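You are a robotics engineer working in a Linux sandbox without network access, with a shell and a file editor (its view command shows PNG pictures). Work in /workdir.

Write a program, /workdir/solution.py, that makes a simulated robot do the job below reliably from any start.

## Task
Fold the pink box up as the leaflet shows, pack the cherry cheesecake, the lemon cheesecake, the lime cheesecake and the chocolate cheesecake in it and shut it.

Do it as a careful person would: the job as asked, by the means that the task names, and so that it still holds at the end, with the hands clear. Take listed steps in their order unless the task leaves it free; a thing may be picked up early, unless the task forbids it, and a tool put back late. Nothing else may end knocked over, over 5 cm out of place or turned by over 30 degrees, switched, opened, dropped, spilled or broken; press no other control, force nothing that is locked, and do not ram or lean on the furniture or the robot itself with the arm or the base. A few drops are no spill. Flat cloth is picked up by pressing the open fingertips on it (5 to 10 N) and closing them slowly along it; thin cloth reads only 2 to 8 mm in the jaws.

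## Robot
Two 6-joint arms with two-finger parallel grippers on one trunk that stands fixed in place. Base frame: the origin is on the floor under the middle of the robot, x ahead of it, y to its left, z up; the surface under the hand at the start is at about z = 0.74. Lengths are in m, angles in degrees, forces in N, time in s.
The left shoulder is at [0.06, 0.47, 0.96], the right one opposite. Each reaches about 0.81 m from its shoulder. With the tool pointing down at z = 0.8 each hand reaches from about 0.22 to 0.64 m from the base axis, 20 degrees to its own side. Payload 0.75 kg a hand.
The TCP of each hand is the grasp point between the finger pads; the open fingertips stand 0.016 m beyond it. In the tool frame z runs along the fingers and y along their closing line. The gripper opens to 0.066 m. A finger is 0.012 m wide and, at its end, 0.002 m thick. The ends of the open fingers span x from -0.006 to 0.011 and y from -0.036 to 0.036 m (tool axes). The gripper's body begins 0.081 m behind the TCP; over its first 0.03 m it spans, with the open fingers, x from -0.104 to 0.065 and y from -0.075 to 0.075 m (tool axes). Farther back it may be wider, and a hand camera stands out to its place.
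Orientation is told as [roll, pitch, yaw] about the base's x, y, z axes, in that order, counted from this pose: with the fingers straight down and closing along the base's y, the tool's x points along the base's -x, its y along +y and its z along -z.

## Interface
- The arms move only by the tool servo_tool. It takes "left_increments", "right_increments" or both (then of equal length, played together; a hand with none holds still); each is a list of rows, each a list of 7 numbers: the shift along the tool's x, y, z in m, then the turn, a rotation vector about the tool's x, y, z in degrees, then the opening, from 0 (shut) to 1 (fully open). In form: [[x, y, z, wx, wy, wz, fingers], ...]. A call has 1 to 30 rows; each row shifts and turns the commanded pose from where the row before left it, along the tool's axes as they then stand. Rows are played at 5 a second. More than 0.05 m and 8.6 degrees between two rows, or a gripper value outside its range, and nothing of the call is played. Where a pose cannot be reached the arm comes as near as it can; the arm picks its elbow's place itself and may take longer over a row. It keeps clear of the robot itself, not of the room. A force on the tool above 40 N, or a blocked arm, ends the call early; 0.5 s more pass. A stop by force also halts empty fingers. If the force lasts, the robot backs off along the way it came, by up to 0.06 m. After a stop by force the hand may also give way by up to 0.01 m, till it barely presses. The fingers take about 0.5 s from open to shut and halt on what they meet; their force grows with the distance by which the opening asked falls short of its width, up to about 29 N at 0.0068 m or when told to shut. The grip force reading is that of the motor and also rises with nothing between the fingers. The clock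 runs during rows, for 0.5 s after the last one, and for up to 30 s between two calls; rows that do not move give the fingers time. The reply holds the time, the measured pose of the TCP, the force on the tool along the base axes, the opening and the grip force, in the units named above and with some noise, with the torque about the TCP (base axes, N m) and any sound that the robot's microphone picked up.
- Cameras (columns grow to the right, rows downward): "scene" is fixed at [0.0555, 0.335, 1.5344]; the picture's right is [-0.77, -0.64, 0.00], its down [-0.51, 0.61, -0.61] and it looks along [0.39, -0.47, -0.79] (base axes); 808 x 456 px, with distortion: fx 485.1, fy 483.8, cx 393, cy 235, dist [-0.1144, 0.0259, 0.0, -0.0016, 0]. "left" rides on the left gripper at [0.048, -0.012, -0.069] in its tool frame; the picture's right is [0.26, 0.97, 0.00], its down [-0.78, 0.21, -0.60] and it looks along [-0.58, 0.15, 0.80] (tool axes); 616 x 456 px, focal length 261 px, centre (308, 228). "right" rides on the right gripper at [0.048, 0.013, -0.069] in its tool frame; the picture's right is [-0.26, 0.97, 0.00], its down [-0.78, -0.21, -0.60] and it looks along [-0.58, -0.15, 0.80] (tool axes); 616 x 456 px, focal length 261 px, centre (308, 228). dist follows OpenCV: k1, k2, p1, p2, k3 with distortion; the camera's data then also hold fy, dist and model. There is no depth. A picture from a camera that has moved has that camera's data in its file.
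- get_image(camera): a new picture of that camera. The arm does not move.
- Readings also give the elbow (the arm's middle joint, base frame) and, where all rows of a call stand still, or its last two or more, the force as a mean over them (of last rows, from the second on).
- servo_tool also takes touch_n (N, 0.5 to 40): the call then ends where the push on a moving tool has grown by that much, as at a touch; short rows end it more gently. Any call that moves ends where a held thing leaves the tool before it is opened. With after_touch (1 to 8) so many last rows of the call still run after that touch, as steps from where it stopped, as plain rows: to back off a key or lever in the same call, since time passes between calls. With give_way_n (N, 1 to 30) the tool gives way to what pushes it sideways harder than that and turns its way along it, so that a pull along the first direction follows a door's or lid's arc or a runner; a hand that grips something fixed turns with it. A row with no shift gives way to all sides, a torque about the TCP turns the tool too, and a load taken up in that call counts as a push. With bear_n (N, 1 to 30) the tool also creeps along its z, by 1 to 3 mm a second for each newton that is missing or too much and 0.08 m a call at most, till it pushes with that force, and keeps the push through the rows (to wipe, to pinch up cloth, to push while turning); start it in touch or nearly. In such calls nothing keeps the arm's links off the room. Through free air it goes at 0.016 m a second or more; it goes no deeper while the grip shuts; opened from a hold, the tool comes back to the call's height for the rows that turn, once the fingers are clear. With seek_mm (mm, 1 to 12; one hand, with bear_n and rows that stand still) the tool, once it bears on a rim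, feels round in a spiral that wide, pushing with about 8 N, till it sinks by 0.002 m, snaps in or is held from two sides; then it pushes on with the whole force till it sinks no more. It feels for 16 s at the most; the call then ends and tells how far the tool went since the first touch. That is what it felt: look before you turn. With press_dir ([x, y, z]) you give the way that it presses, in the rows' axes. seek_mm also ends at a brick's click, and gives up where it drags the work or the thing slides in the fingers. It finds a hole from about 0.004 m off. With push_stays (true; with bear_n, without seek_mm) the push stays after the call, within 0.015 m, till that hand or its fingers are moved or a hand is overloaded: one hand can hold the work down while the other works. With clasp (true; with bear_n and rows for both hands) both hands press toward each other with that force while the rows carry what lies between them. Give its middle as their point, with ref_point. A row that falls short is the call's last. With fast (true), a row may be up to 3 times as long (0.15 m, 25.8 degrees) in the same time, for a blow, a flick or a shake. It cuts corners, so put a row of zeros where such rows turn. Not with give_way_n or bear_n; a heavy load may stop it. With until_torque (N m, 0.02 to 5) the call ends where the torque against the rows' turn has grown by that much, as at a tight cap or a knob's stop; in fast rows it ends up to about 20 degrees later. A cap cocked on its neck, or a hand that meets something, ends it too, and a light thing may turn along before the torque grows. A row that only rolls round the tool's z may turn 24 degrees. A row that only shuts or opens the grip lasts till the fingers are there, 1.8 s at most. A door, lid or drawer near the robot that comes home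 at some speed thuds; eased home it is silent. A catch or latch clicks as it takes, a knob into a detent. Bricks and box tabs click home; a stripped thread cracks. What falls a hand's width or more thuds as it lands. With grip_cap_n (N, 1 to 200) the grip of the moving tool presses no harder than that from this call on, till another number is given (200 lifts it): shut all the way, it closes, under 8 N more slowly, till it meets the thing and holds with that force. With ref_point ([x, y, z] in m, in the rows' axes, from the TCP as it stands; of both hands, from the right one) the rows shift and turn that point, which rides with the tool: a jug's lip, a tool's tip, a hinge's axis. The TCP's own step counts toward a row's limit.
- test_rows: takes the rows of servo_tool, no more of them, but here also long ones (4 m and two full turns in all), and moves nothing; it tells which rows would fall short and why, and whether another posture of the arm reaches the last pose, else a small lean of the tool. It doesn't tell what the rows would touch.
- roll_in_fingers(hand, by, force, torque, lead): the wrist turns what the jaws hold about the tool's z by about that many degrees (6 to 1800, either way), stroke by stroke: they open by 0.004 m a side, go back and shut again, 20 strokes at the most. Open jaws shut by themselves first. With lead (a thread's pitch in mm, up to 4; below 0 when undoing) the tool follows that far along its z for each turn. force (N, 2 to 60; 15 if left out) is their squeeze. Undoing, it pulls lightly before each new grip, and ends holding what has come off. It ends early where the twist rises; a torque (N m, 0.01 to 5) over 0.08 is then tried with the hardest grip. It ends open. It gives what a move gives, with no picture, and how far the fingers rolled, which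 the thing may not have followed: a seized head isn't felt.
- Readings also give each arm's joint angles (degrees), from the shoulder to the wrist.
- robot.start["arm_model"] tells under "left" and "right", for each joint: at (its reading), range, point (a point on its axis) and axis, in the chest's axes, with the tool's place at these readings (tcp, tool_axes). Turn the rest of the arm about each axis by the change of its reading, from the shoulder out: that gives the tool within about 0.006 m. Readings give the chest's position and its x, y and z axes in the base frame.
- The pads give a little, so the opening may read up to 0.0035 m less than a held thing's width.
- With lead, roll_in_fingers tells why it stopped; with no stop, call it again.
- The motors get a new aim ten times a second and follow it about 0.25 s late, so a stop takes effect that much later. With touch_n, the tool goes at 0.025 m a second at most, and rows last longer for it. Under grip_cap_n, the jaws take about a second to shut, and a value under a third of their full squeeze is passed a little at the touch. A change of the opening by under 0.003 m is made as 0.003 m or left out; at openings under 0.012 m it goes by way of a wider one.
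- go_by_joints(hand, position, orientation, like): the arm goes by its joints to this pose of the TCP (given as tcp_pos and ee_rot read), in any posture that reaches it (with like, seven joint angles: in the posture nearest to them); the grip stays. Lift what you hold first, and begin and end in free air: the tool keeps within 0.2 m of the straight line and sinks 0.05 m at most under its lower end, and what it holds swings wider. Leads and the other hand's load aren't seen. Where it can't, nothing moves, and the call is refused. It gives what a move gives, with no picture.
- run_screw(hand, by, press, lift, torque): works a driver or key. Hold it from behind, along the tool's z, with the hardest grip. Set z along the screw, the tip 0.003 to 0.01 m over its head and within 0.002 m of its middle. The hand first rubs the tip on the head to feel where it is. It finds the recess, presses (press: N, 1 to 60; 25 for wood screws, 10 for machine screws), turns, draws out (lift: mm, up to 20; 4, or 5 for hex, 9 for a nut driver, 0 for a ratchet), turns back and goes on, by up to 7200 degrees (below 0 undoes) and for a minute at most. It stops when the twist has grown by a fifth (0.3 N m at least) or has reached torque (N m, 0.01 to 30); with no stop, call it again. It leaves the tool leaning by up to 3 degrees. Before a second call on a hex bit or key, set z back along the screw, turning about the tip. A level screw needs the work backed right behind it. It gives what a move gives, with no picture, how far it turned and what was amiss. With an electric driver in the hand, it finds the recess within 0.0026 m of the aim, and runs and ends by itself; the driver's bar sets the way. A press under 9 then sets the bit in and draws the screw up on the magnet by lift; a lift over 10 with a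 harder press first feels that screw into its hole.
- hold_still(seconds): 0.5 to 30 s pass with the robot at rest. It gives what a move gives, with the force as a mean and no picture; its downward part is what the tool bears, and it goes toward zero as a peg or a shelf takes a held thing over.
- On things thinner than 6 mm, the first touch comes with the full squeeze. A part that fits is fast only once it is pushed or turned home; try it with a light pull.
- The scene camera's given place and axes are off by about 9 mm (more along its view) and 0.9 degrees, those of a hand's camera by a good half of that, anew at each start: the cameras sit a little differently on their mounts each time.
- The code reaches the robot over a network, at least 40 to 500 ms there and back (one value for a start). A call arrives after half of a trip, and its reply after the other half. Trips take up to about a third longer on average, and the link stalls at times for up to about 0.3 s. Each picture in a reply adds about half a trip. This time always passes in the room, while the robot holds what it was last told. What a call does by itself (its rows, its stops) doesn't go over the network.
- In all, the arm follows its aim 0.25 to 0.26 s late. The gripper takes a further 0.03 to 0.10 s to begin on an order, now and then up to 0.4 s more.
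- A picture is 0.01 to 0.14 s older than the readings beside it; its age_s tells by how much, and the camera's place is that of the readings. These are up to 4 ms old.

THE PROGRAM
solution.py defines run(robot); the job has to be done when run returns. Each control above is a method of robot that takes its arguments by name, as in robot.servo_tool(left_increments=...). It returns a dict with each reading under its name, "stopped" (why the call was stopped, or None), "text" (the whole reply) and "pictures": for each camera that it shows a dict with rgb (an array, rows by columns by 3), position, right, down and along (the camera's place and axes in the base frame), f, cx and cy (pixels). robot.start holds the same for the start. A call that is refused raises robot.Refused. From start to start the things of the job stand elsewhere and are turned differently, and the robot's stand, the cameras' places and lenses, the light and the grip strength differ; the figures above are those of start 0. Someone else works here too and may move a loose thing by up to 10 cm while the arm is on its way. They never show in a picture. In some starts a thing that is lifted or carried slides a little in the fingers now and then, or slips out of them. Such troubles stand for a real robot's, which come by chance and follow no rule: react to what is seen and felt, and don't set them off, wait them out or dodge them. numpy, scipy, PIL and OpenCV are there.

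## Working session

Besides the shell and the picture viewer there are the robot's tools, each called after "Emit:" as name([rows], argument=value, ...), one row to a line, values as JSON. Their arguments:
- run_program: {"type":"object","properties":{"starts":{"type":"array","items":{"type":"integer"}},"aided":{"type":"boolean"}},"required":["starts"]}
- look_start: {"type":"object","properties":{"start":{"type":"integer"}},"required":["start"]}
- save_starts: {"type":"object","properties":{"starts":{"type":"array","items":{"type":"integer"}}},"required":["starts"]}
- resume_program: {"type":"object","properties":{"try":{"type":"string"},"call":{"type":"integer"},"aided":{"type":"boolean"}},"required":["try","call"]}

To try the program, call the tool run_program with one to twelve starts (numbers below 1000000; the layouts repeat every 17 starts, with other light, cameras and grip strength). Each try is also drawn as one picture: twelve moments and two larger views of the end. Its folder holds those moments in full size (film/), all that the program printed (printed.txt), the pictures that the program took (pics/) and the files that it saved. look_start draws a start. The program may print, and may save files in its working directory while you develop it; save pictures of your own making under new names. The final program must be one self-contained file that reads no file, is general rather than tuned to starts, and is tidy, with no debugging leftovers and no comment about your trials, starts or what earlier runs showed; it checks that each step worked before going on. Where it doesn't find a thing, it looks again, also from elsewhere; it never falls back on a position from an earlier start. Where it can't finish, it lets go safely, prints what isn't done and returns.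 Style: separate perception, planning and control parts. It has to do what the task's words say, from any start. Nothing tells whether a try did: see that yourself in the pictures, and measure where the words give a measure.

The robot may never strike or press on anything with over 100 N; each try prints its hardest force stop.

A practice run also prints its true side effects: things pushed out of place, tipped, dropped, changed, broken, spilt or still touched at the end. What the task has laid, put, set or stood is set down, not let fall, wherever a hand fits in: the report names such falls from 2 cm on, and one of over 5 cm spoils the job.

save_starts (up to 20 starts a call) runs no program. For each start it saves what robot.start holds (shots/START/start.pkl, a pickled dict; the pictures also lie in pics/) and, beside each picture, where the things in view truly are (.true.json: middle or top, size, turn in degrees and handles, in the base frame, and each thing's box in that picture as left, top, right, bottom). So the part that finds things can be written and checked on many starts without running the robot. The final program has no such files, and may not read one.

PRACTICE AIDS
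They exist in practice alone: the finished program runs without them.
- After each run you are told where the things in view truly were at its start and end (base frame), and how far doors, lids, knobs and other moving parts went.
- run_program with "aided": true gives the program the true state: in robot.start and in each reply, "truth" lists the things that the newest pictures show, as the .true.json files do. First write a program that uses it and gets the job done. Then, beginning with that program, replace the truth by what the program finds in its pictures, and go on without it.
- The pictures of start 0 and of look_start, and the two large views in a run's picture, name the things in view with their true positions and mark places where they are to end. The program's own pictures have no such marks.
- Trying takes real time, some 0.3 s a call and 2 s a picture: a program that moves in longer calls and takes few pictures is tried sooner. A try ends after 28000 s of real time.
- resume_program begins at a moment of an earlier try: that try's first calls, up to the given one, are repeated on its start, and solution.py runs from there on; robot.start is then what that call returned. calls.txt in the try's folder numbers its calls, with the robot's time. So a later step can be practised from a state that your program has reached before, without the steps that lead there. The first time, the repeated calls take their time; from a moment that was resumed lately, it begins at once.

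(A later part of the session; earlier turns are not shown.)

```bash
cd /workdir && sed -n 1,330p src/parts/p3_planning.py
```

```text
# ==================================================================================================
# Planning: the hands' waypoints in the box frame, where to put the box, and routes through the air
# ==================================================================================================

@dataclass
class Key:
    """A waypoint of a hand.

    width is the opening asked for (None keeps it). The tool pushes with force at the point at,
    given in tool axes from between the fingertips. The way to the key takes at least so many rows.
    """
    pose: np.ndarray
    width: float = None
    force: tuple = (0, 0, 0)
    at: tuple = (0, 0, 0)
    rows: int = 0

    @property
    def tip(self):
        return apply(self.pose, TIP)

    @property
    def wrench(self):
        lever = self.pose[:3, :3] @ (TIP + np.multiply(self.at, MM))
        return np.r_[self.force, np.cross(lever, self.force)]

    def on(self, frame):
        return replace(self, pose=frame @ self.pose, force=frame[:3, :3] @ self.force)

    def shifted(self, *shift):
        return replace(self, pose=pose(position=np.multiply(shift, MM)) @ self.pose)

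    def raised(self, height):
        return self.shifted(0, 0, height)

    def backed(self, distance):
        return replace(self, pose=self.pose @ pose(position=(0, 0, -distance * MM)))

    def jaws(self, width, rows=0):
        return replace(self, width=width, rows=rows)

    def pressing(self, newtons):
        return replace(self, force=-newtons * UP)


def tool_key(point, along, across, width=None, force=(0, 0, 0), at=(0, 0, 0)):
    """The key with fingers along one way, jaws across another, and the tool's point at on a point."""
    z = unit(along)
    x = unit(np.cross(across, z))
    axes = np.c_[x, np.cross(z, x), z]
    position = np.multiply(point, MM) - axes @ (TIP + np.multiply(at, MM))
    return Key(pose(axes, position), width, force, at)


def leaning(point, tilt, heading=90, **more):
    """The key with level jaws and fingers that point down and, by tilt, towards a heading."""
    way = np.array([cosd(heading), sind(heading), 0])
    return tool_key(point, way * sind(tilt) - UP * cosd(tilt), np.cross(UP, way), **more)


LOWER, MIDDLE, UPPER = -1, 0, 1


def straddling(y, z, tilt, width, finger=MIDDLE, push=(0, 0), squeeze=0):
    """The key with jaws in the box's lengthwise plane, and one fingertip or their middle at y, z."""
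    return tool_key((0, y, z), (0, sind(tilt), -cosd(tilt)), (0, -cosd(tilt), -sind(tilt)),
                    width - squeeze, (0, *push), (0, -finger * width / 2, 0))


def card_point(name, x, y, z, **degrees):
    """Where a point of the flat blank is once it is folded."""
    return apply(BLANK.frame(name, **degrees), np.array([x, y, z]) * MM) / MM


# Viewpoints in the box frame, and in the base frame.
ABOVE_BASE = leaning((0, 60, 170), 0, -90, width=OPEN)
ABOVE_FRONT = leaning((0, -68, 170), 0, -90, width=OPEN)
ABOVE_LID = leaning((0, 300, 260), -31, width=OPEN)
BEFORE_FRONT = leaning((0, -150, 170), 30, width=OPEN)
TABLE_VIEWS = {
    'left': [leaning((400, 110, 940), 0, 0, width=OPEN), leaning((450, 60, 960), 25, -30, width=OPEN),
             leaning((330, 150, 930), 20, -20, width=OPEN), leaning((400, 40, 990), 20, -70, width=OPEN)],
    'right': [leaning((370, -210, 1010), 10, 0, width=OPEN), leaning((400, -300, 1010), 15, 60, width=OPEN),
              leaning((380, -110, 1000), 20, -20, width=OPEN)]}
LEFT_PARK = leaning((360, 190, 930), 20, -60, width=OPEN)


class Crease:
    """The pinch that raises a panel from a parent that lies flat.

    One finger stands on the parent, inset from the hinge. The other takes the panel's free edge.
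    The jaws close while the hand rolls inward about the standing finger.
    """

    FLAT = 5                                 # up to this angle a panel is taken from the table

    def __init__(self, hinges, hinge, outward, length, sign, most_roll, inset, first, lip=0):
        self.hinges, self.length, self.sign, self.lip = hinges, length, sign, lip
        self.hinge, self.outward = np.r_[hinge, 0.0], np.r_[outward, 0.0]
        self.most_roll, self.inset, self.first = most_roll, inset, first

    def rest(self, fold, held=0):
        return rest_angle(fold - 10 * (len(self.hinges) - 1), held)

    def corners(self, inset, fold, roll):
        """The panel's corners from the standing finger: along the jaws, and up the fingers."""
        along = np.array([cosd(fold), sind(fold)])
        half = np.array([along[1], -along[0]]) * CARD / 2
        root = [inset + BLADE + self.lip * cosd(fold / 2), self.lip * sind(fold / 2) - CARD / 2]
        points = np.array([half, self.length * along + half, self.length * along - half]) + root
        return points @ [cosd(roll), sind(roll)] - BLADE, points @ [-sind(roll), cosd(roll)]

    def width(self, inset, fold, roll):
        """The opening at which the closing finger touches the panel."""
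        across, up = self.corners(inset, fold, roll)
        width = (across - np.maximum(up, 0) * np.tan(np.radians(5)))[1:].max()
        return max(width, np.interp(0, up[:2], across[:2])) if up[1] > 0 else width

    def start(self, fold):
        """The inset and the roll with which the open jaws go over the panel."""
        roll = -2.8 if fold < self.FLAT else max(-1, 0.45 * (fold - 40))
        return min(self.inset, (OPEN - 4 - self.width(0, fold, roll)) / cosd(roll)), roll

    def key(self, inset, roll, width, press=0, brace=0):
        across = self.outward * cosd(roll) + UP * sind(roll)
        return tool_key(self.hinge - self.outward * (inset + BLADE) + UP * CARD,
                        self.outward * sind(roll) - UP * cosd(roll), self.sign * across, width,
                        -press * UP - brace * self.outward, (0, -self.sign * (width / 2 + BLADE), 0))

    def touching(self, inset, stage, press=0, brace=0):
        return self.key(inset, stage[1], self.width(inset, *stage), press, brace)

    def lifting(self, inset, fold, roll):
        """Stages (fold, roll) in which the edge stays at one spot of the closing finger."""
        rolls = np.arange(-2, self.most_roll + 0.1, 0.5)
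        spot = self.corners(inset, fold, roll)[1][1]
        stages = [(fold, roll)]
        while stages[-1][1] < min(44, self.most_roll - 1) \
                and stages[-1][0] + 5 <= (self.first if fold < self.FLAT else 90):
            angle = stages[-1][0] + 5
            heights = [-self.corners(inset, angle, r)[1][1] for r in rolls]
            stages.append((angle, float(np.interp(-spot, heights, rolls))))
        return stages

    def bending(self, inset, fold, roll, target):
        """Stages (fold, roll) in which the closing finger slides over the panel and bends it."""
        stages, last = [], OPEN
        for angle in np.arange(fold, target + 0.1):
            rolled = np.interp(angle, (fold, self.most_roll + 90), (roll, self.most_roll))
            if self.width(inset, angle, rolled) < last - 3.3:
                stages.append((angle, rolled))
                last = self.width(inset, angle, rolled)
        if target - stages[-1][0] > 3:
            stages.append((target, rolled))
        return stages

    def extremes(self):
        inset, roll = self.start(0)
        return [self.key(inset, roll, OPEN), self.key(self.inset, self.most_roll, 12)]

    def astride(self, fold):
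        """The key that takes the standing panel by its faces."""
        along = self.outward * cosd(fold) + UP * sind(fold)
        return tool_key(self.hinge + 22 * along + UP * CARD / 2, -along,
                        self.sign * (self.outward * sind(fold) - UP * cosd(fold)), 40)


CREASES = {'side_l': Crease(['side_l'], (-81.5, 0), (-1, 0), 49.2, -1, 48, 20, 26),
           'side_r': Crease(['side_r'], (81.5, 0), (1, 0), 49.2, 1, 48, 20, 26),
           'inner': Crease(['inner', 'top'], (0, -128.3), (0, -1), 47.7, 1, 42, 16, 41, lip=6.5)}


class Twist:
    """A hold on a panel's two faces, by which the hand turns it about its hinge.

    The panel is turned to target and held there. Other hinges go along to the angles in bends.
    """

    def __init__(self, name, point, way, sign, target, held, least, steady=None, bends=None):
        self.name, self.target, self.held, self.least = name, target, held, least
        self.steady, self.bends = steady or {}, bends or {}
        self.hold = tool_key((*point, CARD / 2), (*way, 0), (0, 0, sign))

    def key(self, folds, **degrees):
        return self.hold.on(BLANK.frame(self.name, folds, **degrees))

    def sweep(self, folds, angle):
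        """Keys from the panel at an angle to the panel at its target."""
        now = {name: np.degrees(folds[BLANK.index[name]]) for name in self.bends}
        keys = []
        for part in np.linspace(0, 1, int(abs(self.target - angle) / 7) + 2):
            bent = {name: now[name] + part * (end - now[name]) for name, end in self.bends.items()}
            bent[self.name] = angle + part * (self.target - angle)
            keys.append(self.key(folds, **bent, **self.steady))
        return keys

    def extremes(self, folds):
        keys = self.sweep(folds, 0)
        return [keys[0].backed(45)] + keys[::6] + keys[-1:]


def make_twists():
    twists = [Twist('flap', (0, 297), (-sind(10), -cosd(10)), 1, 110, 0, 42,
                    bends={'back': 8, 'lid': 3})]
    for s, end in ((1, '_r'), (-1, '_l')):
        twists.append(Twist('wing' + end, (s * 109, 246), (-s * sind(30), -cosd(30)), s, 162, 10, 87))
        for ear, way, lean in (('front_ear', -1, 20), ('back_ear', 1, 10)):
            twists.append(Twist(ear + end, (s * 107, way * 121), (-s * cosd(lean), way * sind(lean)),
                                way, 158, 4, 65, steady={'side' + end: 88}))
    return {twist.name: twist for twist in twists}


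TWISTS = make_twists()
EARS = ('front_ear_l', 'back_ear_l', 'back_ear_r', 'front_ear_r')
WINGS = ('wing_r', 'wing_l')

# Ways in which fingertips press the card on the table, the preferred first.
BASE_PINS = {'right': [leaning((0, 10, CARD), -18, width=50, at=(-5, 0, 0))],
             'left': [leaning((0, -15, CARD), tilt, width=60, at=(5, 0, 0)) for tilt in (20, 26)]}
FRONT_PINS = {end: [leaning((x, -168, CARD), tilt, 90 + turn, width=0, at=(5, 0, 0))
                    for tilt, turn in ((32, 0), (26, 0), (38, 0), (44, 15))]
              for end, x in (('_l', 55), ('_r', -55))}


def front_scoop():
    """The lower finger goes under the inner wall's edge and wedges the front wall up."""
    key = functools.partial(straddling, tilt=32, width=56, finger=LOWER)
    return ([key(-195, 50), key(-190, 6)],
            [key(-165, 5, push=(1, 0)), key(-130, 7, push=(2, 0)), key(-104, 26, push=(3, 1)),
             key(-85, 40, push=(3, 0))],
            [key(-100, 36), key(-125, 42), key(-165, 80), key(-210, 75)])


def front_roll(least_tilt):
    """The lower finger stands the front wall up, the upper one rolls the inner wall over the ears."""
    def key(y, z, tilt, width, push=(0, 0), squeeze=0):
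        return straddling(y, z, max(tilt, least_tilt), width, UPPER, push, squeeze)

    return ([key(-160, 70, 45, 50), key(-145, 72, 45, 50)],
            [key(-108, 87, 45, 50, (1, 0)), key(-72, 90, 45, 50, (2, -1)),
             key(-50, 78, 45, 56, (2, -2)), key(-47, 65, 45, 56, (1, -3))],
            [key(-52, 78, 45, 56), key(-75, 90, 45, 56), key(-100, 90, 45, 56)],
            [key(-80, 84, 45, 54, (1, -1)), key(-62, 73, 45, 54, (1, -2)),
             key(-58, 60, 45, 54, (0, -3))],
            [key(-58, 49, 40, 46, (0, -5)), key(-59, 40, 36, 40, (0, -6)),
             key(-58, 35, 32, 32, (0, -6), 2), key(-58, 30, 30, 26, (0, -6), 3)])


def on_wall(z, width, tilt=6):
    """The left jaws astride the finished front wall."""
    return straddling(-75.75, z, tilt, width)


def on_ridge(y, z, push=(0, 0)):
    """The right fingers' flank on the front wall's top, beside the left hand."""
    return leaning((-55, y, z), 68, -90, width=0, force=(0, *push), at=(8.5, 0, -10))


def tipped(angle):
    """The box tipped up about its front edge, in the box frame."""
    return hinged(np.array([0, -80.5, 0]) * MM, (np.radians(angle), 0, 0))


def behind(y, z, width=0, **more):
    """The right hand reaching in from behind the box."""
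    return leaning((0, y, z), -45, width=width, **more)


def under_flap(back, lid):
    return behind(*card_point('lid', 0, 292, 0, back=back, lid=lid)[1:])


def behind_lid(back, lid, along, depth=0, force=0):
    """The right fingertips on the lid's outside, so far along it from the back wall."""
    tilt = float(np.interp(back + lid, (130, 165), (45, 20)))
    outward = np.array([0, sind(back + lid), -cosd(back + lid)])
    flank = -5 * np.clip(4 * outward @ [0, -cosd(tilt), sind(tilt)], -1, 1)
    return leaning(card_point('lid', 0, 128.3 + along, depth, back=back, lid=lid), -tilt,
                   width=OPEN, force=-force * outward, at=(flank, 0, 0))


def on_flap(slope, flap, off=0, force=0, back=86):
    """The left jaws over the corner of lid and flap, the lower fingertip on the flap."""
    degrees = dict(back=back, lid=180 - slope - back, flap=flap)
    point = card_point('flap', 0, 298.2, -off, **degrees)
    return straddling(*point[1:], 45, 28, LOWER, force * BLANK.frame('flap', **degrees)[1:3, 2])


def on_lid(slope, tilt, width, force=0, off=0):
    """The left jaws over the lid's front edge, the upper fingertip on the lid."""
    point = card_point('lid', 0, 256.3, -off, back=86, lid=94 - slope)
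    return straddling(*point[1:], tilt, width, UPPER, (0, -force))


def on_front_edge(z, force=0):
    """Both left fingertips on the line where the lid meets the front wall."""
    return leaning((0, -73, z), 3, width=OPEN).pressing(force)


SPOTS = ((-30, 33), (30, 33), (-30, -24), (30, -24))     # the cakes' places, the back row first
GRIP_DEPTH = 11.5                                        # of the pads' middle under a cake's top


def on_cake(top, tilt, heading, width=None):
    """The left jaws about a cake whose top has its middle at a point, in metres."""
    return leaning(top / MM - GRIP_DEPTH * UP, tilt, heading, width=width, at=(0, 0, -5))


def spot_top(spot):
    return np.r_[spot, CARD + CAKE_HEIGHT - 2.5] * MM


def most_tilt(spot):
    """How far the fingers can lean at a spot without meeting the front wall."""
    return 31 if spot[1] > 0 else 22


Stage = namedtuple('Stage', 'wish folds needs')


def make_stages():
    """For each stage: the best place for the box, its folds, and what the hands have to reach.

    A need is a hand with a list of options, each a list of keys.
    """
    flat = BLANK.folds()
    sides = BLANK.folds(side_l=82, side_r=82)
    ears = BLANK.folds(sides, **dict.fromkeys(EARS, 88))
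```

```bash
cd /workdir && sed -n 331,600p src/parts/p3_planning.py; cat src/parts/p4_control.py
```

```text
    raised = BLANK.folds(ears, front=33, inner=20)
    tray = BLANK.folds(ears, front=90, top=80, inner=100)
    back = BLANK.folds(tray, back=35, lid=10)
    scoop, pin = front_scoop(), ('right', [BASE_PINS['right']])

    def pinches(name):
        return 'right', [CREASES[name].extremes()]

    def twists(names, folds):
        return [('right', [TWISTS[name].extremes(folds)]) for name in names]

    def any_of(keys):
        return 'left', [[key] for key in keys]

    rolls = ('left', [[part[-1] for part in front_roll(tilt)] for tilt in (30, 34)])
    front_needs = [('left', [scoop[0] + scoop[1]]), pinches('inner'), pin]
    ear_needs = [any_of(keys) for keys in FRONT_PINS.values()] + twists(EARS, sides)
    spots = [any_of(on_cake(spot_top(spot), tilt, 90, 55) for tilt in (10, most_tilt(spot)))
             for spot in SPOTS]
    return {
        'side_l': Stage((405, -190, 180), flat, [pinches('side_l')]),
        'side_r': Stage((395, -190, 180), BLANK.folds(side_l=82), [pinches('side_r')]),
        'ears': Stage((365, -180, 183), sides, ear_needs),
        'front': Stage((365, -180, 183), ears, front_needs),
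        'roll': Stage((365, -180, 183), raised, [rolls, pin]),
        'lock': Stage((360, -118, 183), tray, [
            ('left', [[on_wall(20, 25)]]), ('right', [[on_ridge(-76, 55)]])]),
        'back': Stage((355, -118, 185), tray, [
            ('left', [[on_wall(22, 25), on_wall(85, 36)]]),
            ('right', [[behind(345, 30), under_flap(60, 8), under_flap(91, 30)]])]),
        'wings': Stage((355, -118, 185), back,
                       [any_of(BASE_PINS['left'])] + twists(WINGS + ('flap',), back)),
        'pack': Stage((325, -95, 183), back, spots + [
            ('left', [[on_flap(23, 55, 30), on_flap(12, 100), on_lid(0, 3, 32)]]),
            ('left', [[on_front_edge(90), on_front_edge(52)]]),
            ('right', [[behind(330, 35, OPEN), behind_lid(90, 10, 128), behind_lid(90, 67, 62),
                        behind(84, 38, OPEN)]])])}


STAGES = make_stages()


class Planner:
    """Answers what the arms can reach and what is in their way."""

    LONGEST = 0.59                           # from the shoulder to the wrist
    LEAST_SLACK = -0.012                     # what the margins can give up in need
    STAND = (-0.3, -0.6, 0), (0.18, 0.6, 0.833)

    def __init__(self, world):
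        self.world, self.arms = world, world.arms

    def joints(self, hand, tool, near):
        """The readings at which the tool truly has a pose."""
        joints, error = self.arms[hand].kinematics.solve(tool, near + self.world.offsets(hand, near))
        if error > 2e-3:
            raise Unreachable(f'the {hand} hand cannot reach {tool[:3, 3].round(2)}')
        return joints - self.world.offsets(hand, joints)

    def posture(self, hand, tool):
        """The readings for a pose, with the forearm unrolled as far as can be."""
        found = []
        for roll in (0, -2.1, 2.1):
            try:
                found.append(self.joints(hand, tool, np.r_[self.arms[hand].joints[:3], 0, 1.2, roll]))
            except Unreachable:
                continue
            if abs(found[-1][3]) < 1.5:
                break
        if not found:
            raise Unreachable(f'the {hand} hand cannot reach {tool[:3, 3].round(2)}')
        return min(found, key=lambda joints: abs(joints[3]))

    def spare_stretch(self, hand, keys):
        return self.LONGEST - max(norm(self.arms[hand].kinematics.stretch(k.pose)) for k in keys)

    def spare_reach(self, hand, keys):
        """What the arm has to spare on its way through keys, as a length; below 0 if too little."""
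        kinematics, spare = self.arms[hand].kinematics, self.spare_stretch(hand, keys)
        if spare < self.LEAST_SLACK:
            return spare
        try:
            joints = self.posture(hand, keys[0].pose)
            for key in keys:
                joints = self.joints(hand, key.pose, joints)
                play = np.minimum(joints - kinematics.low, kinematics.high - joints).min()
                spare = min(spare, 0.2 * (play - np.radians(5)))
        except Unreachable:
            return -1
        return spare

    def room(self, points, but=None):
        """How far points keep from the robot's stand, the board and the cakes."""
        gaps = [cuboid_gap(points, *self.STAND)]
        if self.world.board is not None:
            half = np.array(BOARD_SIZE) * MM * [0.5, 0.5, 1]
            gaps.append(cuboid_gap(apply(inverse(on_table(self.world.board)), points), -half, half))
        for flavour, top in self.world.cakes.items():
            if flavour != but:
                beyond = np.c_[norm(points[:, :2] - top[:2]) - CAKE_RADIUS * MM, points[:, 2] - top[2]]
                gaps.append(norm(np.maximum(beyond, 0)) + np.minimum(beyond.max(1), 0))
        return np.min(gaps)

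    def hand_points(self, hand, key):
        width = self.arms[hand].width / MM if key.width is None else key.width
        return apply(key.pose, hand_shape(hand, 2 * round(width / 2))[0])

    def slack(self, hand, keys, box, floor):
        """What is to spare, in reach and in room, for keys in a box frame; exact above a floor."""
        keys = [key.on(box) for key in keys]
        slack = self.spare_stretch(hand, keys)
        for key in keys:
            if slack > floor:
                slack = min(slack, self.room(self.hand_points(hand, key)) - 0.004)
        return min(slack, self.spare_reach(hand, keys)) if slack > floor else slack

    def choose(self, hand, options, box, enough=0.006, floor=-np.inf):
        """The index of the first list of keys with enough slack, else of the one with the most."""
        slacks = []
        for keys in options:
            slacks.append(self.slack(hand, keys, box, max([floor] + slacks)))
            if slacks[-1] >= enough:
                break
        return int(np.argmax(slacks)), max(slacks)

    def pick(self, hand, keys):
        """The best of several keys for the box as it lies."""
        return keys[self.choose(hand, [[key] for key in keys], self.world.box)[0]]

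    def station(self, names, places, enough=0.012):
        """The first place with enough slack for some stages, else the best; and its slack.

        Only places count that the box can be slid to.
        """
        def card_room(rim, place):
            return self.room(apply(on_table(place), rim)) - 0.004

        def need_slack(hand, options, place):
            return self.choose(hand, options, on_table(place), enough, best + 0.001)[1]

        def rim_of(folds):
            return BLANK.rim_points(BLANK.frames(folds))[::3]

        stages, now, rim = [STAGES[name] for name in names], self.world.place, rim_of(self.world.folds)
        tests = [functools.partial(card_room, rim_of(stage.folds)) for stage in stages]
        tests += [functools.partial(need_slack, *need) for stage in stages for need in stage.needs]
        least_room = min(card_room(rim, now) - 0.002, 0)
        best, found = self.LEAST_SLACK, None
        for place in places:
            slack = np.inf
            for test in tests:
                slack = min(slack, test(place))
                if slack <= best + 0.001:
                    tests.insert(0, tests.pop(tests.index(test)))
                    break
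            else:
                if all(card_room(rim, p) > least_room for p in np.linspace(now, place, 5)):
                    best, found = slack, place
            if best >= enough:
                break
        return found, best

    def suits(self, name):
        return self.station([name], [self.world.place], 0.002)[1] >= 0.002

    def places_near(self, name, turning=True):
        """Places for the box about a stage's best one, the nearest first."""
        steps = itertools.product(range(-45, 46, 15), range(-120, 37, 12),
                                  range(-21, 22, 7) if turning else [0])
        ordered = sorted(steps, key=lambda step: norm(np.multiply(step, (1, 1, 3))))
        places = (np.array(ordered) + STAGES[name].wish) * [MM, MM, np.radians(1)]
        yaw = self.world.place[2]
        places[:, 2] = yaw + turning * ((places[:, 2] - yaw + np.pi) % (2 * np.pi) - np.pi)
        return places

    def places_ahead(self, name):
        """Places straight towards the box's front, those nearest to a stage's best one first."""
        way = -self.world.box[:3, 1] * [1, 1, 0]
        places = [self.world.place + distance * MM * way for distance in range(20, 150, 8)]
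        return sorted(places, key=lambda place: norm(place[:2] / MM - STAGES[name].wish[:2]))

    def clearance(self, hand, key, frames):
        """How far a hand at a key keeps from the card, the other hand and everything else."""
        points, other = self.hand_points(hand, key), HANDS[hand == 'left']
        return min(self.room(points), points[:, 2].min() - TABLE,
                   BLANK.gap(frames, apply(inverse(self.world.box), points)).min(),
                   hand_gap(points, other, self.world.tool(other), self.arms[other].width).min())

    def crossing(self, hand, start, end, level):
        """Keys across from start to end at a level, the wrist turning the way its range allows."""
        start, end = (key.raised(max(0, level - key.tip[2]) / MM) for key in (start, end))
        first = self.joints(hand, start.pose, self.arms[hand].aim)
        last = self.posture(hand, end.pose)
        count = int(max(np.abs(last - first).max() / 0.35, norm(end.tip - start.tip) / 0.06)) + 1
        keys, joints = [start], first
        for part in np.arange(1, count + 1) / count:
            between = first + part * (last - first)
            axes = self.arms[hand].kinematics.forward(
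                between + self.world.offsets(hand, between))[:3, :3]
            tip = start.tip + part * (end.tip - start.tip)
            keys.append(Key(pose(axes, tip - axes @ TIP), end.width))
            joints = self.joints(hand, keys[-1].pose, joints)
        return keys

    def route(self, hand, start, end, lowest=0):
        """Keys up, across and down to a key, on the lowest level at which the way is clear."""
        frames = BLANK.frames(self.world.folds)
        wanted = min([0.025] + [self.clearance(hand, key, frames) - 0.002 for key in (start, end)])
        best, found = -np.inf, None
        bottom = max(min(start.tip[2], end.tip[2]), TABLE + lowest * MM)
        for level in np.arange(bottom, max(bottom + 0.01, TABLE + 0.33), 0.025):
            try:
                keys = self.crossing(hand, start, end, level)
            except Unreachable:
                continue
            gap = np.inf
            for a, b in zip(keys, keys[1:]):
                half = Key(a.pose, b.width).shifted(*(b.tip - a.tip) / 2 / MM)
                gap = min(gap, self.clearance(hand, half, frames), self.clearance(hand, b, frames))
                if gap <= best:
                    break
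            if gap > best:
                best, found = gap, keys
            if best >= wanted:
                break
        if found is None or best < min(0, wanted - 0.01):
            raise Unreachable(f'the {hand} hand has no clear way to {end.tip.round(2)}')
        return found + [end]

    def cake_grasp(self, flavour, least_tilt):
        """The tilt and the heading with which the left hand best takes a cake."""
        top, frames = self.world.cakes[flavour], BLANK.frames(self.world.folds)
        shoulder = self.arms['left'].kinematics.shoulder
        outward = np.degrees(np.arctan2(*(top - shoulder)[1::-1]))
        best, found = -0.003, None
        for turn in (0, 20, -20, 45, -45, 70, -70, 90):
            for tilt in [*range(least_tilt, 56, 3), *range(least_tilt - 6, -1, -6)]:
                key = on_cake(top, tilt, outward + turn, OPEN)
                if self.spare_reach('left', [key, key.raised(70)]) < 0:
                    continue
                points = self.hand_points('left', key)
                gap = min(self.room(points[points[:, 2] > top[2] - 0.008], but=flavour),
                          BLANK.gap(frames, apply(inverse(self.world.box), points)).min())
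                if gap > 0.003:
                    return tilt, outward + turn
                if gap > best:
                    best, found = gap, (tilt, outward + turn)
                break
        if found is None:
            raise Unreachable(f'the {flavour} cheesecake is out of reach')
        return found

    def spot_tilt(self, spot):
        """The least tilt with which the left hand reaches a spot in the box."""
        for tilt in range(0, most_tilt(spot), 2):
            key = on_cake(spot_top(spot), tilt, 90).on(self.world.box)
            if self.spare_reach('left', [key, key.raised(70)]) > 0.002:
                return tilt
        return most_tilt(spot)


# ==================================================================================================
# Control: the soft arms, and the calls to the robot
# ==================================================================================================

class Arm:
    """An arm's readings, its commanded pose, and a model of how its joints sag, rub and give."""

    STIFFNESS = np.array([165.0, 210, 300, 80, 150, 13])
    MOST_PUSH = 31                           # keeps the force reading under the robot's stop

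    def __init__(self, start, hand):
        self.hand, self.kinematics = hand, Kinematics(start, hand)
        self.read(start)
        self.mount = inverse(self.reading) @ camera_pose(start['pictures'][hand])
        self.opening = self.width / MM
        self.way = np.zeros(6)
        self.play = np.radians([0, 1.25, 0.35, 0, 0, 0, 0.17, 1.1, 0.47, 0.15, 0.25, 0.18, 2, 1.7])
        self.play_covariance = np.diag(np.radians(
            [0.03, 0.25, 0.2, 0.1, 0.1, 0.05, 0.05, 0.25, 0.12, 0.05, 0.08, 0.05, 1, 0.5]) ** 2)
        self.stand_still()

    def read(self, reply):
        self.reading = tool_pose(reply, self.hand)
        joints = np.radians(reply[self.hand + '_joint angles'])[Kinematics.JOINTS]
        self.joints = self.kinematics.solve(self.reading, joints)[0]
        self.width = reply[self.hand + '_grip_width']

    def stand_still(self):
        """The robot has taken the measured pose as the commanded one."""
        self.commanded, self.aim, self.wrench = self.reading, self.joints, np.zeros(6)

    def lag(self, joints, way):
        """The matrix that takes the figures of sag and friction to reading less command."""
        far = norm(self.kinematics.stretch(self.kinematics.forward(joints))[:2]) - 0.45
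        matrix = np.c_[np.eye(6), -np.diag(way), np.zeros((6, 2))]
        matrix[1, 12:] = far, -way[1] * far
        return matrix

    def command(self, joints, wrench):
        """The pose to command so that the joints come to these and the tool pushes with a wrench."""
        self.way = np.clip(self.way + (joints - self.aim) / np.radians(0.12), -1, 1)
        self.aim, self.wrench = joints, wrench
        size = norm(wrench[:3])
        lag = self.lag(joints, self.way * (1 - 0.5 * min(1, size / 18))) @ self.play
        jacobian = self.kinematics.jacobian(joints)[1]
        if size > 1:
            friction = self.STIFFNESS * (self.lag(joints, np.zeros(6)) @ self.play - lag)
            rub = np.linalg.lstsq(jacobian.T, friction, rcond=1e-3)[0][:3] @ wrench[:3] / size
            wrench = wrench * min(1, max(10, self.MOST_PUSH - rub) / size)
        return self.kinematics.forward(joints - lag + jacobian.T @ wrench / self.STIFFNESS)

    def learn(self, before):
        """Refine the figures of sag and friction after a move through free air."""
        commanded, error = self.kinematics.solve(self.commanded, self.joints)
        moved = (self.joints - before) * self.way > np.radians(0.3)
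        short = (self.aim - self.joints) * self.way > np.radians(0.05)
        use = (np.abs(self.way) > 0.99) & (moved | short)
        matrix = self.lag(self.joints, self.way)[use]
        surprise = (self.joints - commanded)[use] - matrix @ self.play
        if error > 1e-4 or not use.any() or np.abs(surprise).max() > np.radians(2):
            return
        drift = [0.01, 0.06, 0.04, 0.02, 0.02, 0.02, 0.01, 0.05, 0.03, 0.01, 0.01, 0.01, 0, 0]
        covariance = self.play_covariance + np.diag(np.radians(drift) ** 2)
        noise = np.diag(np.radians([0.06, 0.15, 0.15, 0.1, 0.1, 0.15])[use] ** 2)
        gain = covariance @ matrix.T @ np.linalg.inv(matrix @ covariance @ matrix.T + noise)
        self.play = self.play + gain @ surprise
        self.play_covariance = covariance - gain @ matrix @ covariance


class Rig:
    """Moves the hands through keys and takes the pictures."""

    FULL_GRIP = 200

    def __init__(self, robot):
        self.robot = robot
        self.arms = {hand: Arm(robot.start, hand) for hand in HANDS}
        self.world = World(robot.start, self.arms)
        self.planner = Planner(self.world)
        self.goal = {hand: Key(self.world.tool(hand)) for hand in HANDS}
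        self.adrift = set(HANDS)             # hands whose commanded pose is not known exactly
        self.clicks = 0

    def call(self, control, **arguments):
        try:
            reply = getattr(self.robot, control)(**arguments)
        except self.robot.Refused as refusal:
            self.adrift = set(HANDS)
            raise Setback(f'{control} was refused: {refusal}') from refusal
        if control != 'get_image':
            for arm in self.arms.values():
                arm.read(reply)
        self.clicks += sum(line.count('click') for line in reply['text'].splitlines()
                           if line.startswith('heard'))
        return reply

    def check(self, reply, hands):
        if reply['stopped']:
            for hand in hands:
                self.arms[hand].stand_still()
                self.goal[hand] = Key(self.world.tool(hand))
            self.adrift = set(HANDS)
            raise Setback(str(reply['stopped']))

    def look(self, camera):
        return self.world.picture(camera, self.call('get_image', camera=camera)['pictures'][camera])

    def wait(self, seconds):
        self.check(self.call('hold_still', seconds=seconds), HANDS)

    def gap(self, hand):
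        """The opening that the jaws read, in millimetres."""
        return self.arms[hand].width / MM

    def error(self, hand):
        return apply(self.world.tool(hand), TIP) - self.goal[hand].tip

    def path(self, hand, keys, step, turn):
        """The tool's pose, its opening and its wrench for each row on the way through keys."""
        arm, last, path = self.arms[hand], self.goal[hand], []
        opening, wrench = arm.opening, arm.wrench
        for key in keys:
            opening = opening if key.width is None else float(np.clip(key.width, 0, OPEN))
            swing = rotvec(key.pose[:3, :3] @ last.pose[:3, :3].T)
            shift, more = key.tip - last.tip, key.wrench - wrench
            count = int(np.ceil(max(norm(shift) / MM / step, np.degrees(norm(swing)) / turn,
                                    norm(more[:3]) / 6, key.rows, 1)))
            for part in np.arange(1, count + 1) / count:
                axes = rot(swing * part) @ last.pose[:3, :3]
                path.append((pose(axes, last.tip + shift * part - axes @ TIP), opening,
                             wrench + more * part))
            last, wrench = key, key.wrench
        joints = [arm.aim]
        for tool, _, _ in path:
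            joints.append(self.planner.joints(hand, tool, joints[-1]))
        return [(q, opening, wrench) for q, (_, opening, wrench) in zip(joints[1:], path)]

    def rows(self, hand, path):
        arm, rows = self.arms[hand], []
        for joints, opening, wrench in path:
            commanded = arm.command(joints, wrench)
            change = inverse(arm.commanded) @ commanded
            shift, turn = change[:3, 3], rotvec(change[:3, :3])
            count = int(max(norm(shift) / 0.049, np.degrees(norm(turn)) / 8.5)) + 1
            for i in range(count):
                rows.append(np.r_[rot(-turn * i / count) @ shift / count, np.degrees(turn / count),
                                  opening / OPEN].tolist())
            arm.commanded, arm.opening = commanded, opening
        return rows

    def move(self, frame=None, step=30, turn=7, rest=1, grip=None, free=False, **keys):
        """Take one hand or both through keys in a frame, by so many mm and degrees a row.

        rest rows of standing still follow. grip caps the jaws' force from now on. A free move
        touches nothing, so that the arms' play can be learnt from it.
        """
        frame = np.eye(4) if frame is None else frame
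        keys = {hand: [key.on(frame) for key in (k if isinstance(k, list) else [k])]
                for hand, k in keys.items()}
        paths = {hand: self.path(hand, keys[hand], step, turn) for hand in keys}
        before = {hand: self.arms[hand].joints for hand in keys}
        rows = {hand: self.rows(hand, paths[hand]) for hand in keys}
        count = max(map(len, rows.values())) + rest
        for hand in keys:
            rows[hand] += [[0.0] * 6 + rows[hand][-1][6:]] * (count - len(rows[hand]))
            self.goal[hand] = Key(keys[hand][-1].pose)
        options = {} if grip is None else {'grip_cap_n': grip}
        for first in range(0, count, 30):
            increments = {hand + '_increments': rows[hand][first:first + 30] for hand in keys}
            self.check(self.call('servo_tool', **increments, **options), keys)
        for hand in keys if free else ():
            self.arms[hand].learn(before[hand])

    def set_jaws(self, hand, width, grip=FULL_GRIP, rest=1):
        self.move(grip=grip, rest=rest, **{hand: self.goal[hand].jaws(width, rows=3)})

    def jump(self, hand, key):
        """Go by the joints to a key in the base frame; this also fixes the commanded pose."""
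        arm = self.arms[hand]
        before = arm.aim = arm.joints
        near = norm(key.tip - apply(self.world.tool(hand), TIP)) < 0.03
        joints = self.planner.joints(hand, key.pose, before) if near \
            else self.planner.posture(hand, key.pose)
        commanded = arm.command(joints, np.zeros(6))
        turn = Rotation.from_matrix(commanded[:3, :3] @ FINGERS_DOWN).as_euler('xyz', degrees=True)
        self.check(self.call('go_by_joints', hand=hand, position=commanded[:3, 3].tolist(),
                             orientation=turn.tolist(),
                             like=np.degrees(np.insert(joints, 2, 0)).tolist()), [hand])
        arm.commanded, self.goal[hand] = commanded, Key(key.pose)
        arm.learn(before)
        self.adrift.discard(hand)

    def travel(self, hand, key, frame=None, lowest=0):
        """Go through free air to a key."""
        key = key if frame is None else key.on(frame)
        if hand in self.adrift:
            self.jump(hand, self.goal[hand])
        self.move(turn=8, free=True, **{hand: self.planner.route(hand, self.goal[hand], key, lowest)})
        if norm(self.error(hand)) > 0.012:
            self.jump(hand, key)

    def approach(self, hand, keys, frame=None, tolerance=2):
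        """Go straight through free air, and correct until the fingertips are at the last key."""
        self.move(frame, step=14, free=True, **{hand: keys})
        for _ in range(3):
            if norm(self.error(hand)) < tolerance * MM:
                break
            self.arms[hand].aim = self.arms[hand].joints
            self.move(free=True, **{hand: self.goal[hand]})

    def rebase(self, hand, key):
        """Take a key as the hand's goal, without counting the change as a move of its joints."""
        arm = self.arms[hand]
        arm.aim, self.goal[hand] = self.planner.joints(hand, key.pose, arm.joints), Key(key.pose)
```

```bash
cd /workdir && sed -n 1,320p src/parts/p5_job.py
```

```text
# ==================================================================================================
# The job: each step looks, acts and checks; after a setback it is taken up again from what is seen
# ==================================================================================================

class Job:
    """The steps of the leaflet, the packing and the shutting."""

    TRIES = 5

    def __init__(self, robot):
        self.rig = Rig(robot)
        self.world, self.planner = self.rig.world, self.rig.planner
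        self.uncalibrated = set(HANDS)
        self.pins = {}                       # hand -> the key with which it presses the card down
        self.doubts = {}                     # fold -> its range, while its angle is unconfirmed
        self.locked = False
        self.packed = {}                     # flavour -> spot
        self.tried = set()                   # cakes that have been reached for

    def steps(self):
        step = functools.partial
        return [('find the box and the cakes', self.survey),
                ('raise the left side', step(self.raise_side, 'side_l')),
                ('raise the right side', step(self.raise_side, 'side_r')),
                ('fold the four ears', self.fold_ears),
                ('raise the front wall', self.raise_front),
                ('roll the inner wall over the ears', self.roll_front),
                ('raise the back wall', self.raise_back),
                ('fold the wings and the flap', self.fold_wings),
                *[(f'pack the {flavour} cheesecake', step(self.pack, flavour)) for flavour in FLAVOURS],
                ('shut the box', self.shut)]

    def run(self):
        steps = self.steps()
        for number, (title, action) in enumerate(steps):
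            if not self.persist(title, action):
                self.withdraw()
                print('Not done:', '; '.join(title for title, _ in steps[number:]))
                return
        self.withdraw()
        print('The box is folded, packed and shut.')

    def persist(self, title, action):
        for attempt in range(self.TRIES):
            try:
                if attempt:
                    self.recover()
                action()
                return True
            except Setback as setback:
                print(f'{title}: {setback}')
        return False

    # ---- Looking ---------------------------------------------------------------------------------

    def look(self, camera):
        picture = self.rig.look(camera)
        if camera in self.uncalibrated and self.rig.gap(camera) > OPEN - 12 \
                and self.world.fit_mount(picture):
            self.uncalibrated.discard(camera)
        return picture

    def glance(self, hand):
        """Look from close by just before acting; returns the box frame."""
        before = self.world.place
        self.world.nudge(1, 0.3)
        if not self.world.follow([self.look(hand)]):
            raise Setback('the box is not as it was last seen')
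        if norm(self.world.place[:2] - before[:2]) > 0.025:
            raise Setback('the box has moved')
        return self.world.box

    def inspect(self, hand, view):
        """Find the box's place and its doubtful folds from a viewpoint, or else from others."""
        self.go_to_view(hand, view)
        if not self.world.follow([self.look(hand)], self.doubts, anywhere=True):
            self.search_box()
        self.doubts = {}

    def go_to_view(self, hand, view):
        """Go to a viewpoint in the box frame, or as near to it as the arm reaches."""
        key = view.on(self.world.box)
        back = unit((self.rig.arms[hand].kinematics.shoulder - key.tip) * [1, 1, 0])
        options = [key.shifted(*back * distance) for distance in range(0, 200, 25)]
        self.rig.travel(hand, options[self.planner.choose(hand, [[k] for k in options], np.eye(4))[0]])

    def search_box(self):
        self.release()
        for left, right in zip(TABLE_VIEWS['left'], TABLE_VIEWS['right']):
            self.rig.travel('right', right)
            self.rig.travel('left', left)
            pictures = [self.look(camera) for camera in ('right', 'left', 'scene')]
            if self.world.follow(pictures, self.doubts, anywhere=True):
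                self.rig.travel('left', LEFT_PARK)
                return
        raise Setback('the box is not to be seen')

    def survey(self):
        rig, world = self.rig, self.world
        for left, right in zip(TABLE_VIEWS['left'], TABLE_VIEWS['right']):
            rig.jump('right', right)
            rig.jump('left', left)
            scene = self.look('scene')
            if world.find_blank([self.look('right'), scene]):
                break
        else:
            raise Setback('the flat box is not to be seen')
        self.inspect('right', ABOVE_BASE)
        picture = self.look('left')
        world.align(picture)
        world.board = find_board([(p, world.camera(p)[0]) for p in (picture, scene)])
        self.search_cakes(FLAVOURS)
        rig.travel('left', LEFT_PARK)

    def search_cakes(self, wanted):
        """Look the table over until these cakes have been seen."""
        best, heights = {}, (BOARD_SIZE[2] + CAKE_HEIGHT, CAKE_HEIGHT)
        for view in TABLE_VIEWS['left']:
            self.rig.travel('left', view)
            picture = self.look('left')
            self.world.follow([picture])
            camera = self.world.camera(picture)[0]
            for height in heights:
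                for sighting in find_cakes(picture, camera, TABLE + height * MM):
                    flavour = flavour_of(sighting.tint)
                    if flavour in wanted and sighting.score > best.get(flavour, 0):
                        best[flavour] = sighting.score
                        self.world.cakes[flavour] = fit_rim(picture, camera, sighting.top)[0]
            if len(best) == len(wanted):
                return
        raise Setback('no cheesecake seen of ' + ', '.join(set(wanted) - set(best)))

    # ---- Holding the box down, letting go and moving it ------------------------------------------

    def pin(self, hand, options, force):
        """Press the card on the table with a hand's fingertips, unless it already does so."""
        if any(self.pins.get(hand) is option for option in options):
            return
        self.release(hand)
        key = self.planner.pick(hand, options)
        self.rig.travel(hand, key.raised(65).jaws(OPEN), self.world.box)
        box = self.glance(hand)
        self.rig.approach(hand, key.raised(9), box)
        self.pins[hand] = key
        self.rig.move(box, step=4, **{hand: [key.pressing(4), key.pressing(force)]})

    def release(self, *hands):
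        """Take these hands, or both, off the card that they press."""
        for hand in hands or HANDS:
            if self.pins.pop(hand, None):
                goal = self.rig.goal[hand]
                self.rig.move(step=15, **{hand: [goal, goal.raised(85)]})

    def let_go(self):
        """Open both hands where they are and draw them back, whatever they were doing."""
        self.pins = {}
        for hand in HANDS:
            goal = self.rig.goal[hand]
            if goal.tip[2] < TABLE + 0.22:
                wider = goal.jaws(min(OPEN, self.rig.gap(hand) + 16), rows=3)
                self.rig.move(step=12, grip=Rig.FULL_GRIP, **{hand: [wider, goal.backed(60)]})
        self.world.nudge(8, 3)

    def recover(self):
        self.let_go()
        if self.world.cakes:
            self.rig.travel('left', LEFT_PARK)
            self.inspect('right', ABOVE_LID if self.locked else ABOVE_BASE)

    def withdraw(self):
        """Leave the hands empty and clear of everything."""
        for action in (self.let_go, lambda: self.rig.travel('left', LEFT_PARK),
                       lambda: self.rig.travel('right', TABLE_VIEWS['right'][0])):
            try:
                action()
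            except Setback as setback:
                print(f'withdraw: {setback}')

    def bring_box(self, name, *later):
        """See to it that the box lies where a stage can be done, and later ones too if possible."""
        for _ in range(3):
            if self.planner.suits(name):
                return
            raised = [side for side in ('side_r', 'side_l') if self.world.angle(side) > 60]
            places = self.planner.places_near(name, turning=bool(raised))
            place, slack = self.planner.station((name, *later), places)
            if later and slack < 0.002:
                place, slack = self.planner.station([name], places)
            if place is None:
                raise Setback('there is no room to move the box within reach')
            if norm((place - self.world.place) * [1, 1, 0.15]) < 0.008:
                return
            self.release()
            if self.locked:
                self.slide_by_front(place)
            elif raised:
                self.slide_by_side(place, raised)
            else:
                self.drag(place)

    def way_to(self, place):
        """Box frames from where the box lies to a place."""
        count = int(norm((place - self.world.place) * [1, 1, 0.2]) / 0.01) + 2
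        return [on_table(p) for p in np.linspace(self.world.place, place, count)[1:]]

    def drag(self, place):
        """Draw the flat blank along under two fingertips."""
        self.pin('right', BASE_PINS['right'], 9)
        key = self.pins['right'].pressing(9)
        pull = 4 * unit(np.r_[place[:2] - self.world.place[:2], 0])
        keys = [key.on(box) for box in self.way_to(place)]
        self.rig.move(right=[replace(k, force=k.force + pull) for k in keys])
        self.world.nudge(15, 4, place)
        self.release()
        self.inspect('right', ABOVE_BASE)

    def slide_by_side(self, place, sides):
        rig, world = self.rig, self.world
        key = self.planner.pick('right', [CREASES[side].astride(world.angle(side)) for side in sides])
        rig.travel('left', LEFT_PARK)
        rig.travel('right', key.backed(50), world.box)
        rig.approach('right', key, self.glance('right'))
        self.grip_card('right')
        way = self.way_to(place)
        rig.move(right=[key.jaws(0).on(box) for box in way])
        world.nudge(8, 3, place)
        rig.move(way[-1], step=15, right=[key.jaws(40, rows=3), key.backed(60)])
        self.inspect('right', ABOVE_BASE)

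    def grip_front(self, grip):
        """Take the finished front wall between the left fingers."""
        rig = self.rig
        key = self.planner.pick('left', [on_wall(22, 36, tilt) for tilt in (6, 10, 14)])
        self.inspect('left', BEFORE_FRONT)
        rig.travel('left', key.raised(55), self.world.box)
        rig.approach('left', key, self.glance('left'))
        rig.set_jaws('left', 0, grip, rest=3)
        if not 6 < rig.gap('left') < 16:
            raise Setback('the front wall is not between the fingers')
        return key

    def slide_by_front(self, place):
        key = self.grip_front(8)
        way = self.way_to(place)
        self.rig.move(left=[key.jaws(0).on(box) for box in way])
        self.world.nudge(6, 2, place)
        self.rig.move(way[-1], step=15, grip=Rig.FULL_GRIP, left=[key.jaws(36, rows=3), key.raised(70)])
        self.inspect('left', BEFORE_FRONT)

    def grip_card(self, hand):
        self.rig.set_jaws(hand, 0)
        if not 0.8 < self.rig.gap(hand) < 6:
            raise Setback('the card is not between the fingers')

    # ---- Folding ---------------------------------------------------------------------------------

    def stand(self, crease, inset, roll, press):
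        """Set the standing finger on the card; returns the box frame as the finger felt it."""
        rig, box, key = self.rig, self.world.box, crease.key(inset, roll, OPEN)
        rig.approach('right', key.raised(7), box, tolerance=1)
        rig.move(box, step=3, right=[key.raised(1), key.pressing(5)])
        box = pose(position=np.clip(rig.error('right'), -0.004, 0.004)) @ box
        rig.rebase('right', key.on(box))
        rig.move(box, right=key.pressing(press))
        return box

    def pinch(self, crease, target, held, press=22):
        """Pinch a panel's edge once, and fold it as far towards a target as the hold allows."""
        rig, world, name = self.rig, self.world, crease.hinges[0]
        fold = max(0, world.angle(*crease.hinges))
        above = crease.key(*crease.start(fold), OPEN).raised(crease.length * sind(fold) + 25)
        rig.travel('right', above, world.box)
        self.glance('right')
        fold = max(0, world.angle(*crease.hinges))
        inset, roll = crease.start(fold)
        box = self.stand(crease, inset, roll, press)
        self.doubts[name] = 0, 110
        world.nudge(8, 2)

        touching = functools.partial(crease.touching, inset)
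        if fold - roll < 22:
            stages = crease.lifting(inset, fold, roll)
            rest = crease.rest(stages[-1][0])
            world.expect(8, **{name: rest})
            rig.move(box, rest=3, grip=11 if fold < crease.FLAT else 8,
                     right=touching(stages[0], press, 2).jaws(0, rows=4))
            if rig.gap('right') < crease.width(inset, fold, roll) - 12:
                raise Setback("the finger missed the card's edge")
            rig.move(box, rest=4, right=[touching(stage, press, 3).jaws(0) for stage in stages[1:]])
            back = [stage for stage in stages[::-2] if stage[0] > rest]
            rig.move(box, right=[touching(stage, 16, 2).jaws(0) for stage in back])
        else:
            stages = crease.bending(inset, fold, roll, target)
            rest = crease.rest(target, held)
            world.expect(8, **{name: rest})
            keys = [touching(stage, press, 2) for stage in stages]
            overs = [angle - rolled - 85 for angle, rolled in stages]
            rig.move(box, turn=4, grip=Rig.FULL_GRIP, right=[
                key.jaws(key.width - (1 if over < 0 else 2 + over / 8)) for key, over in zip(keys, overs)])
            rig.wait(max(held, 0.5))
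            back = [stage for stage in stages[-3::-2] if stage[0] > rest] or stages[:1]
            rig.move(box, right=[touching(stage, 14) for stage in back])

        roll = back[-1][1]
        upright = max(0, min(roll, rest - 60))
        width = min(OPEN, max(crease.width(inset, *back[-1]), rig.gap('right')) + 4)
        wider = min(OPEN, max(width, crease.width(inset, rest, upright) + 12))
        loose, clear = crease.key(inset, roll, width), crease.key(inset, upright, wider)
        rig.move(box, step=15, grip=Rig.FULL_GRIP, right=[
            replace(loose.pressing(6), rows=2), loose.raised(4), replace(clear.raised(9), rows=3),
            clear.raised(65)])

    def crease_up(self, name, stages, view, target, held, wanted, least):
        """Pinch a panel until it stays at the wanted angle, or at last at the least that will do."""
        crease, full_pinches = CREASES[name], 0
        for _ in range(7):
            angle = self.world.angle(*crease.hinges)
            if angle > (wanted if full_pinches < 2 else least):
```

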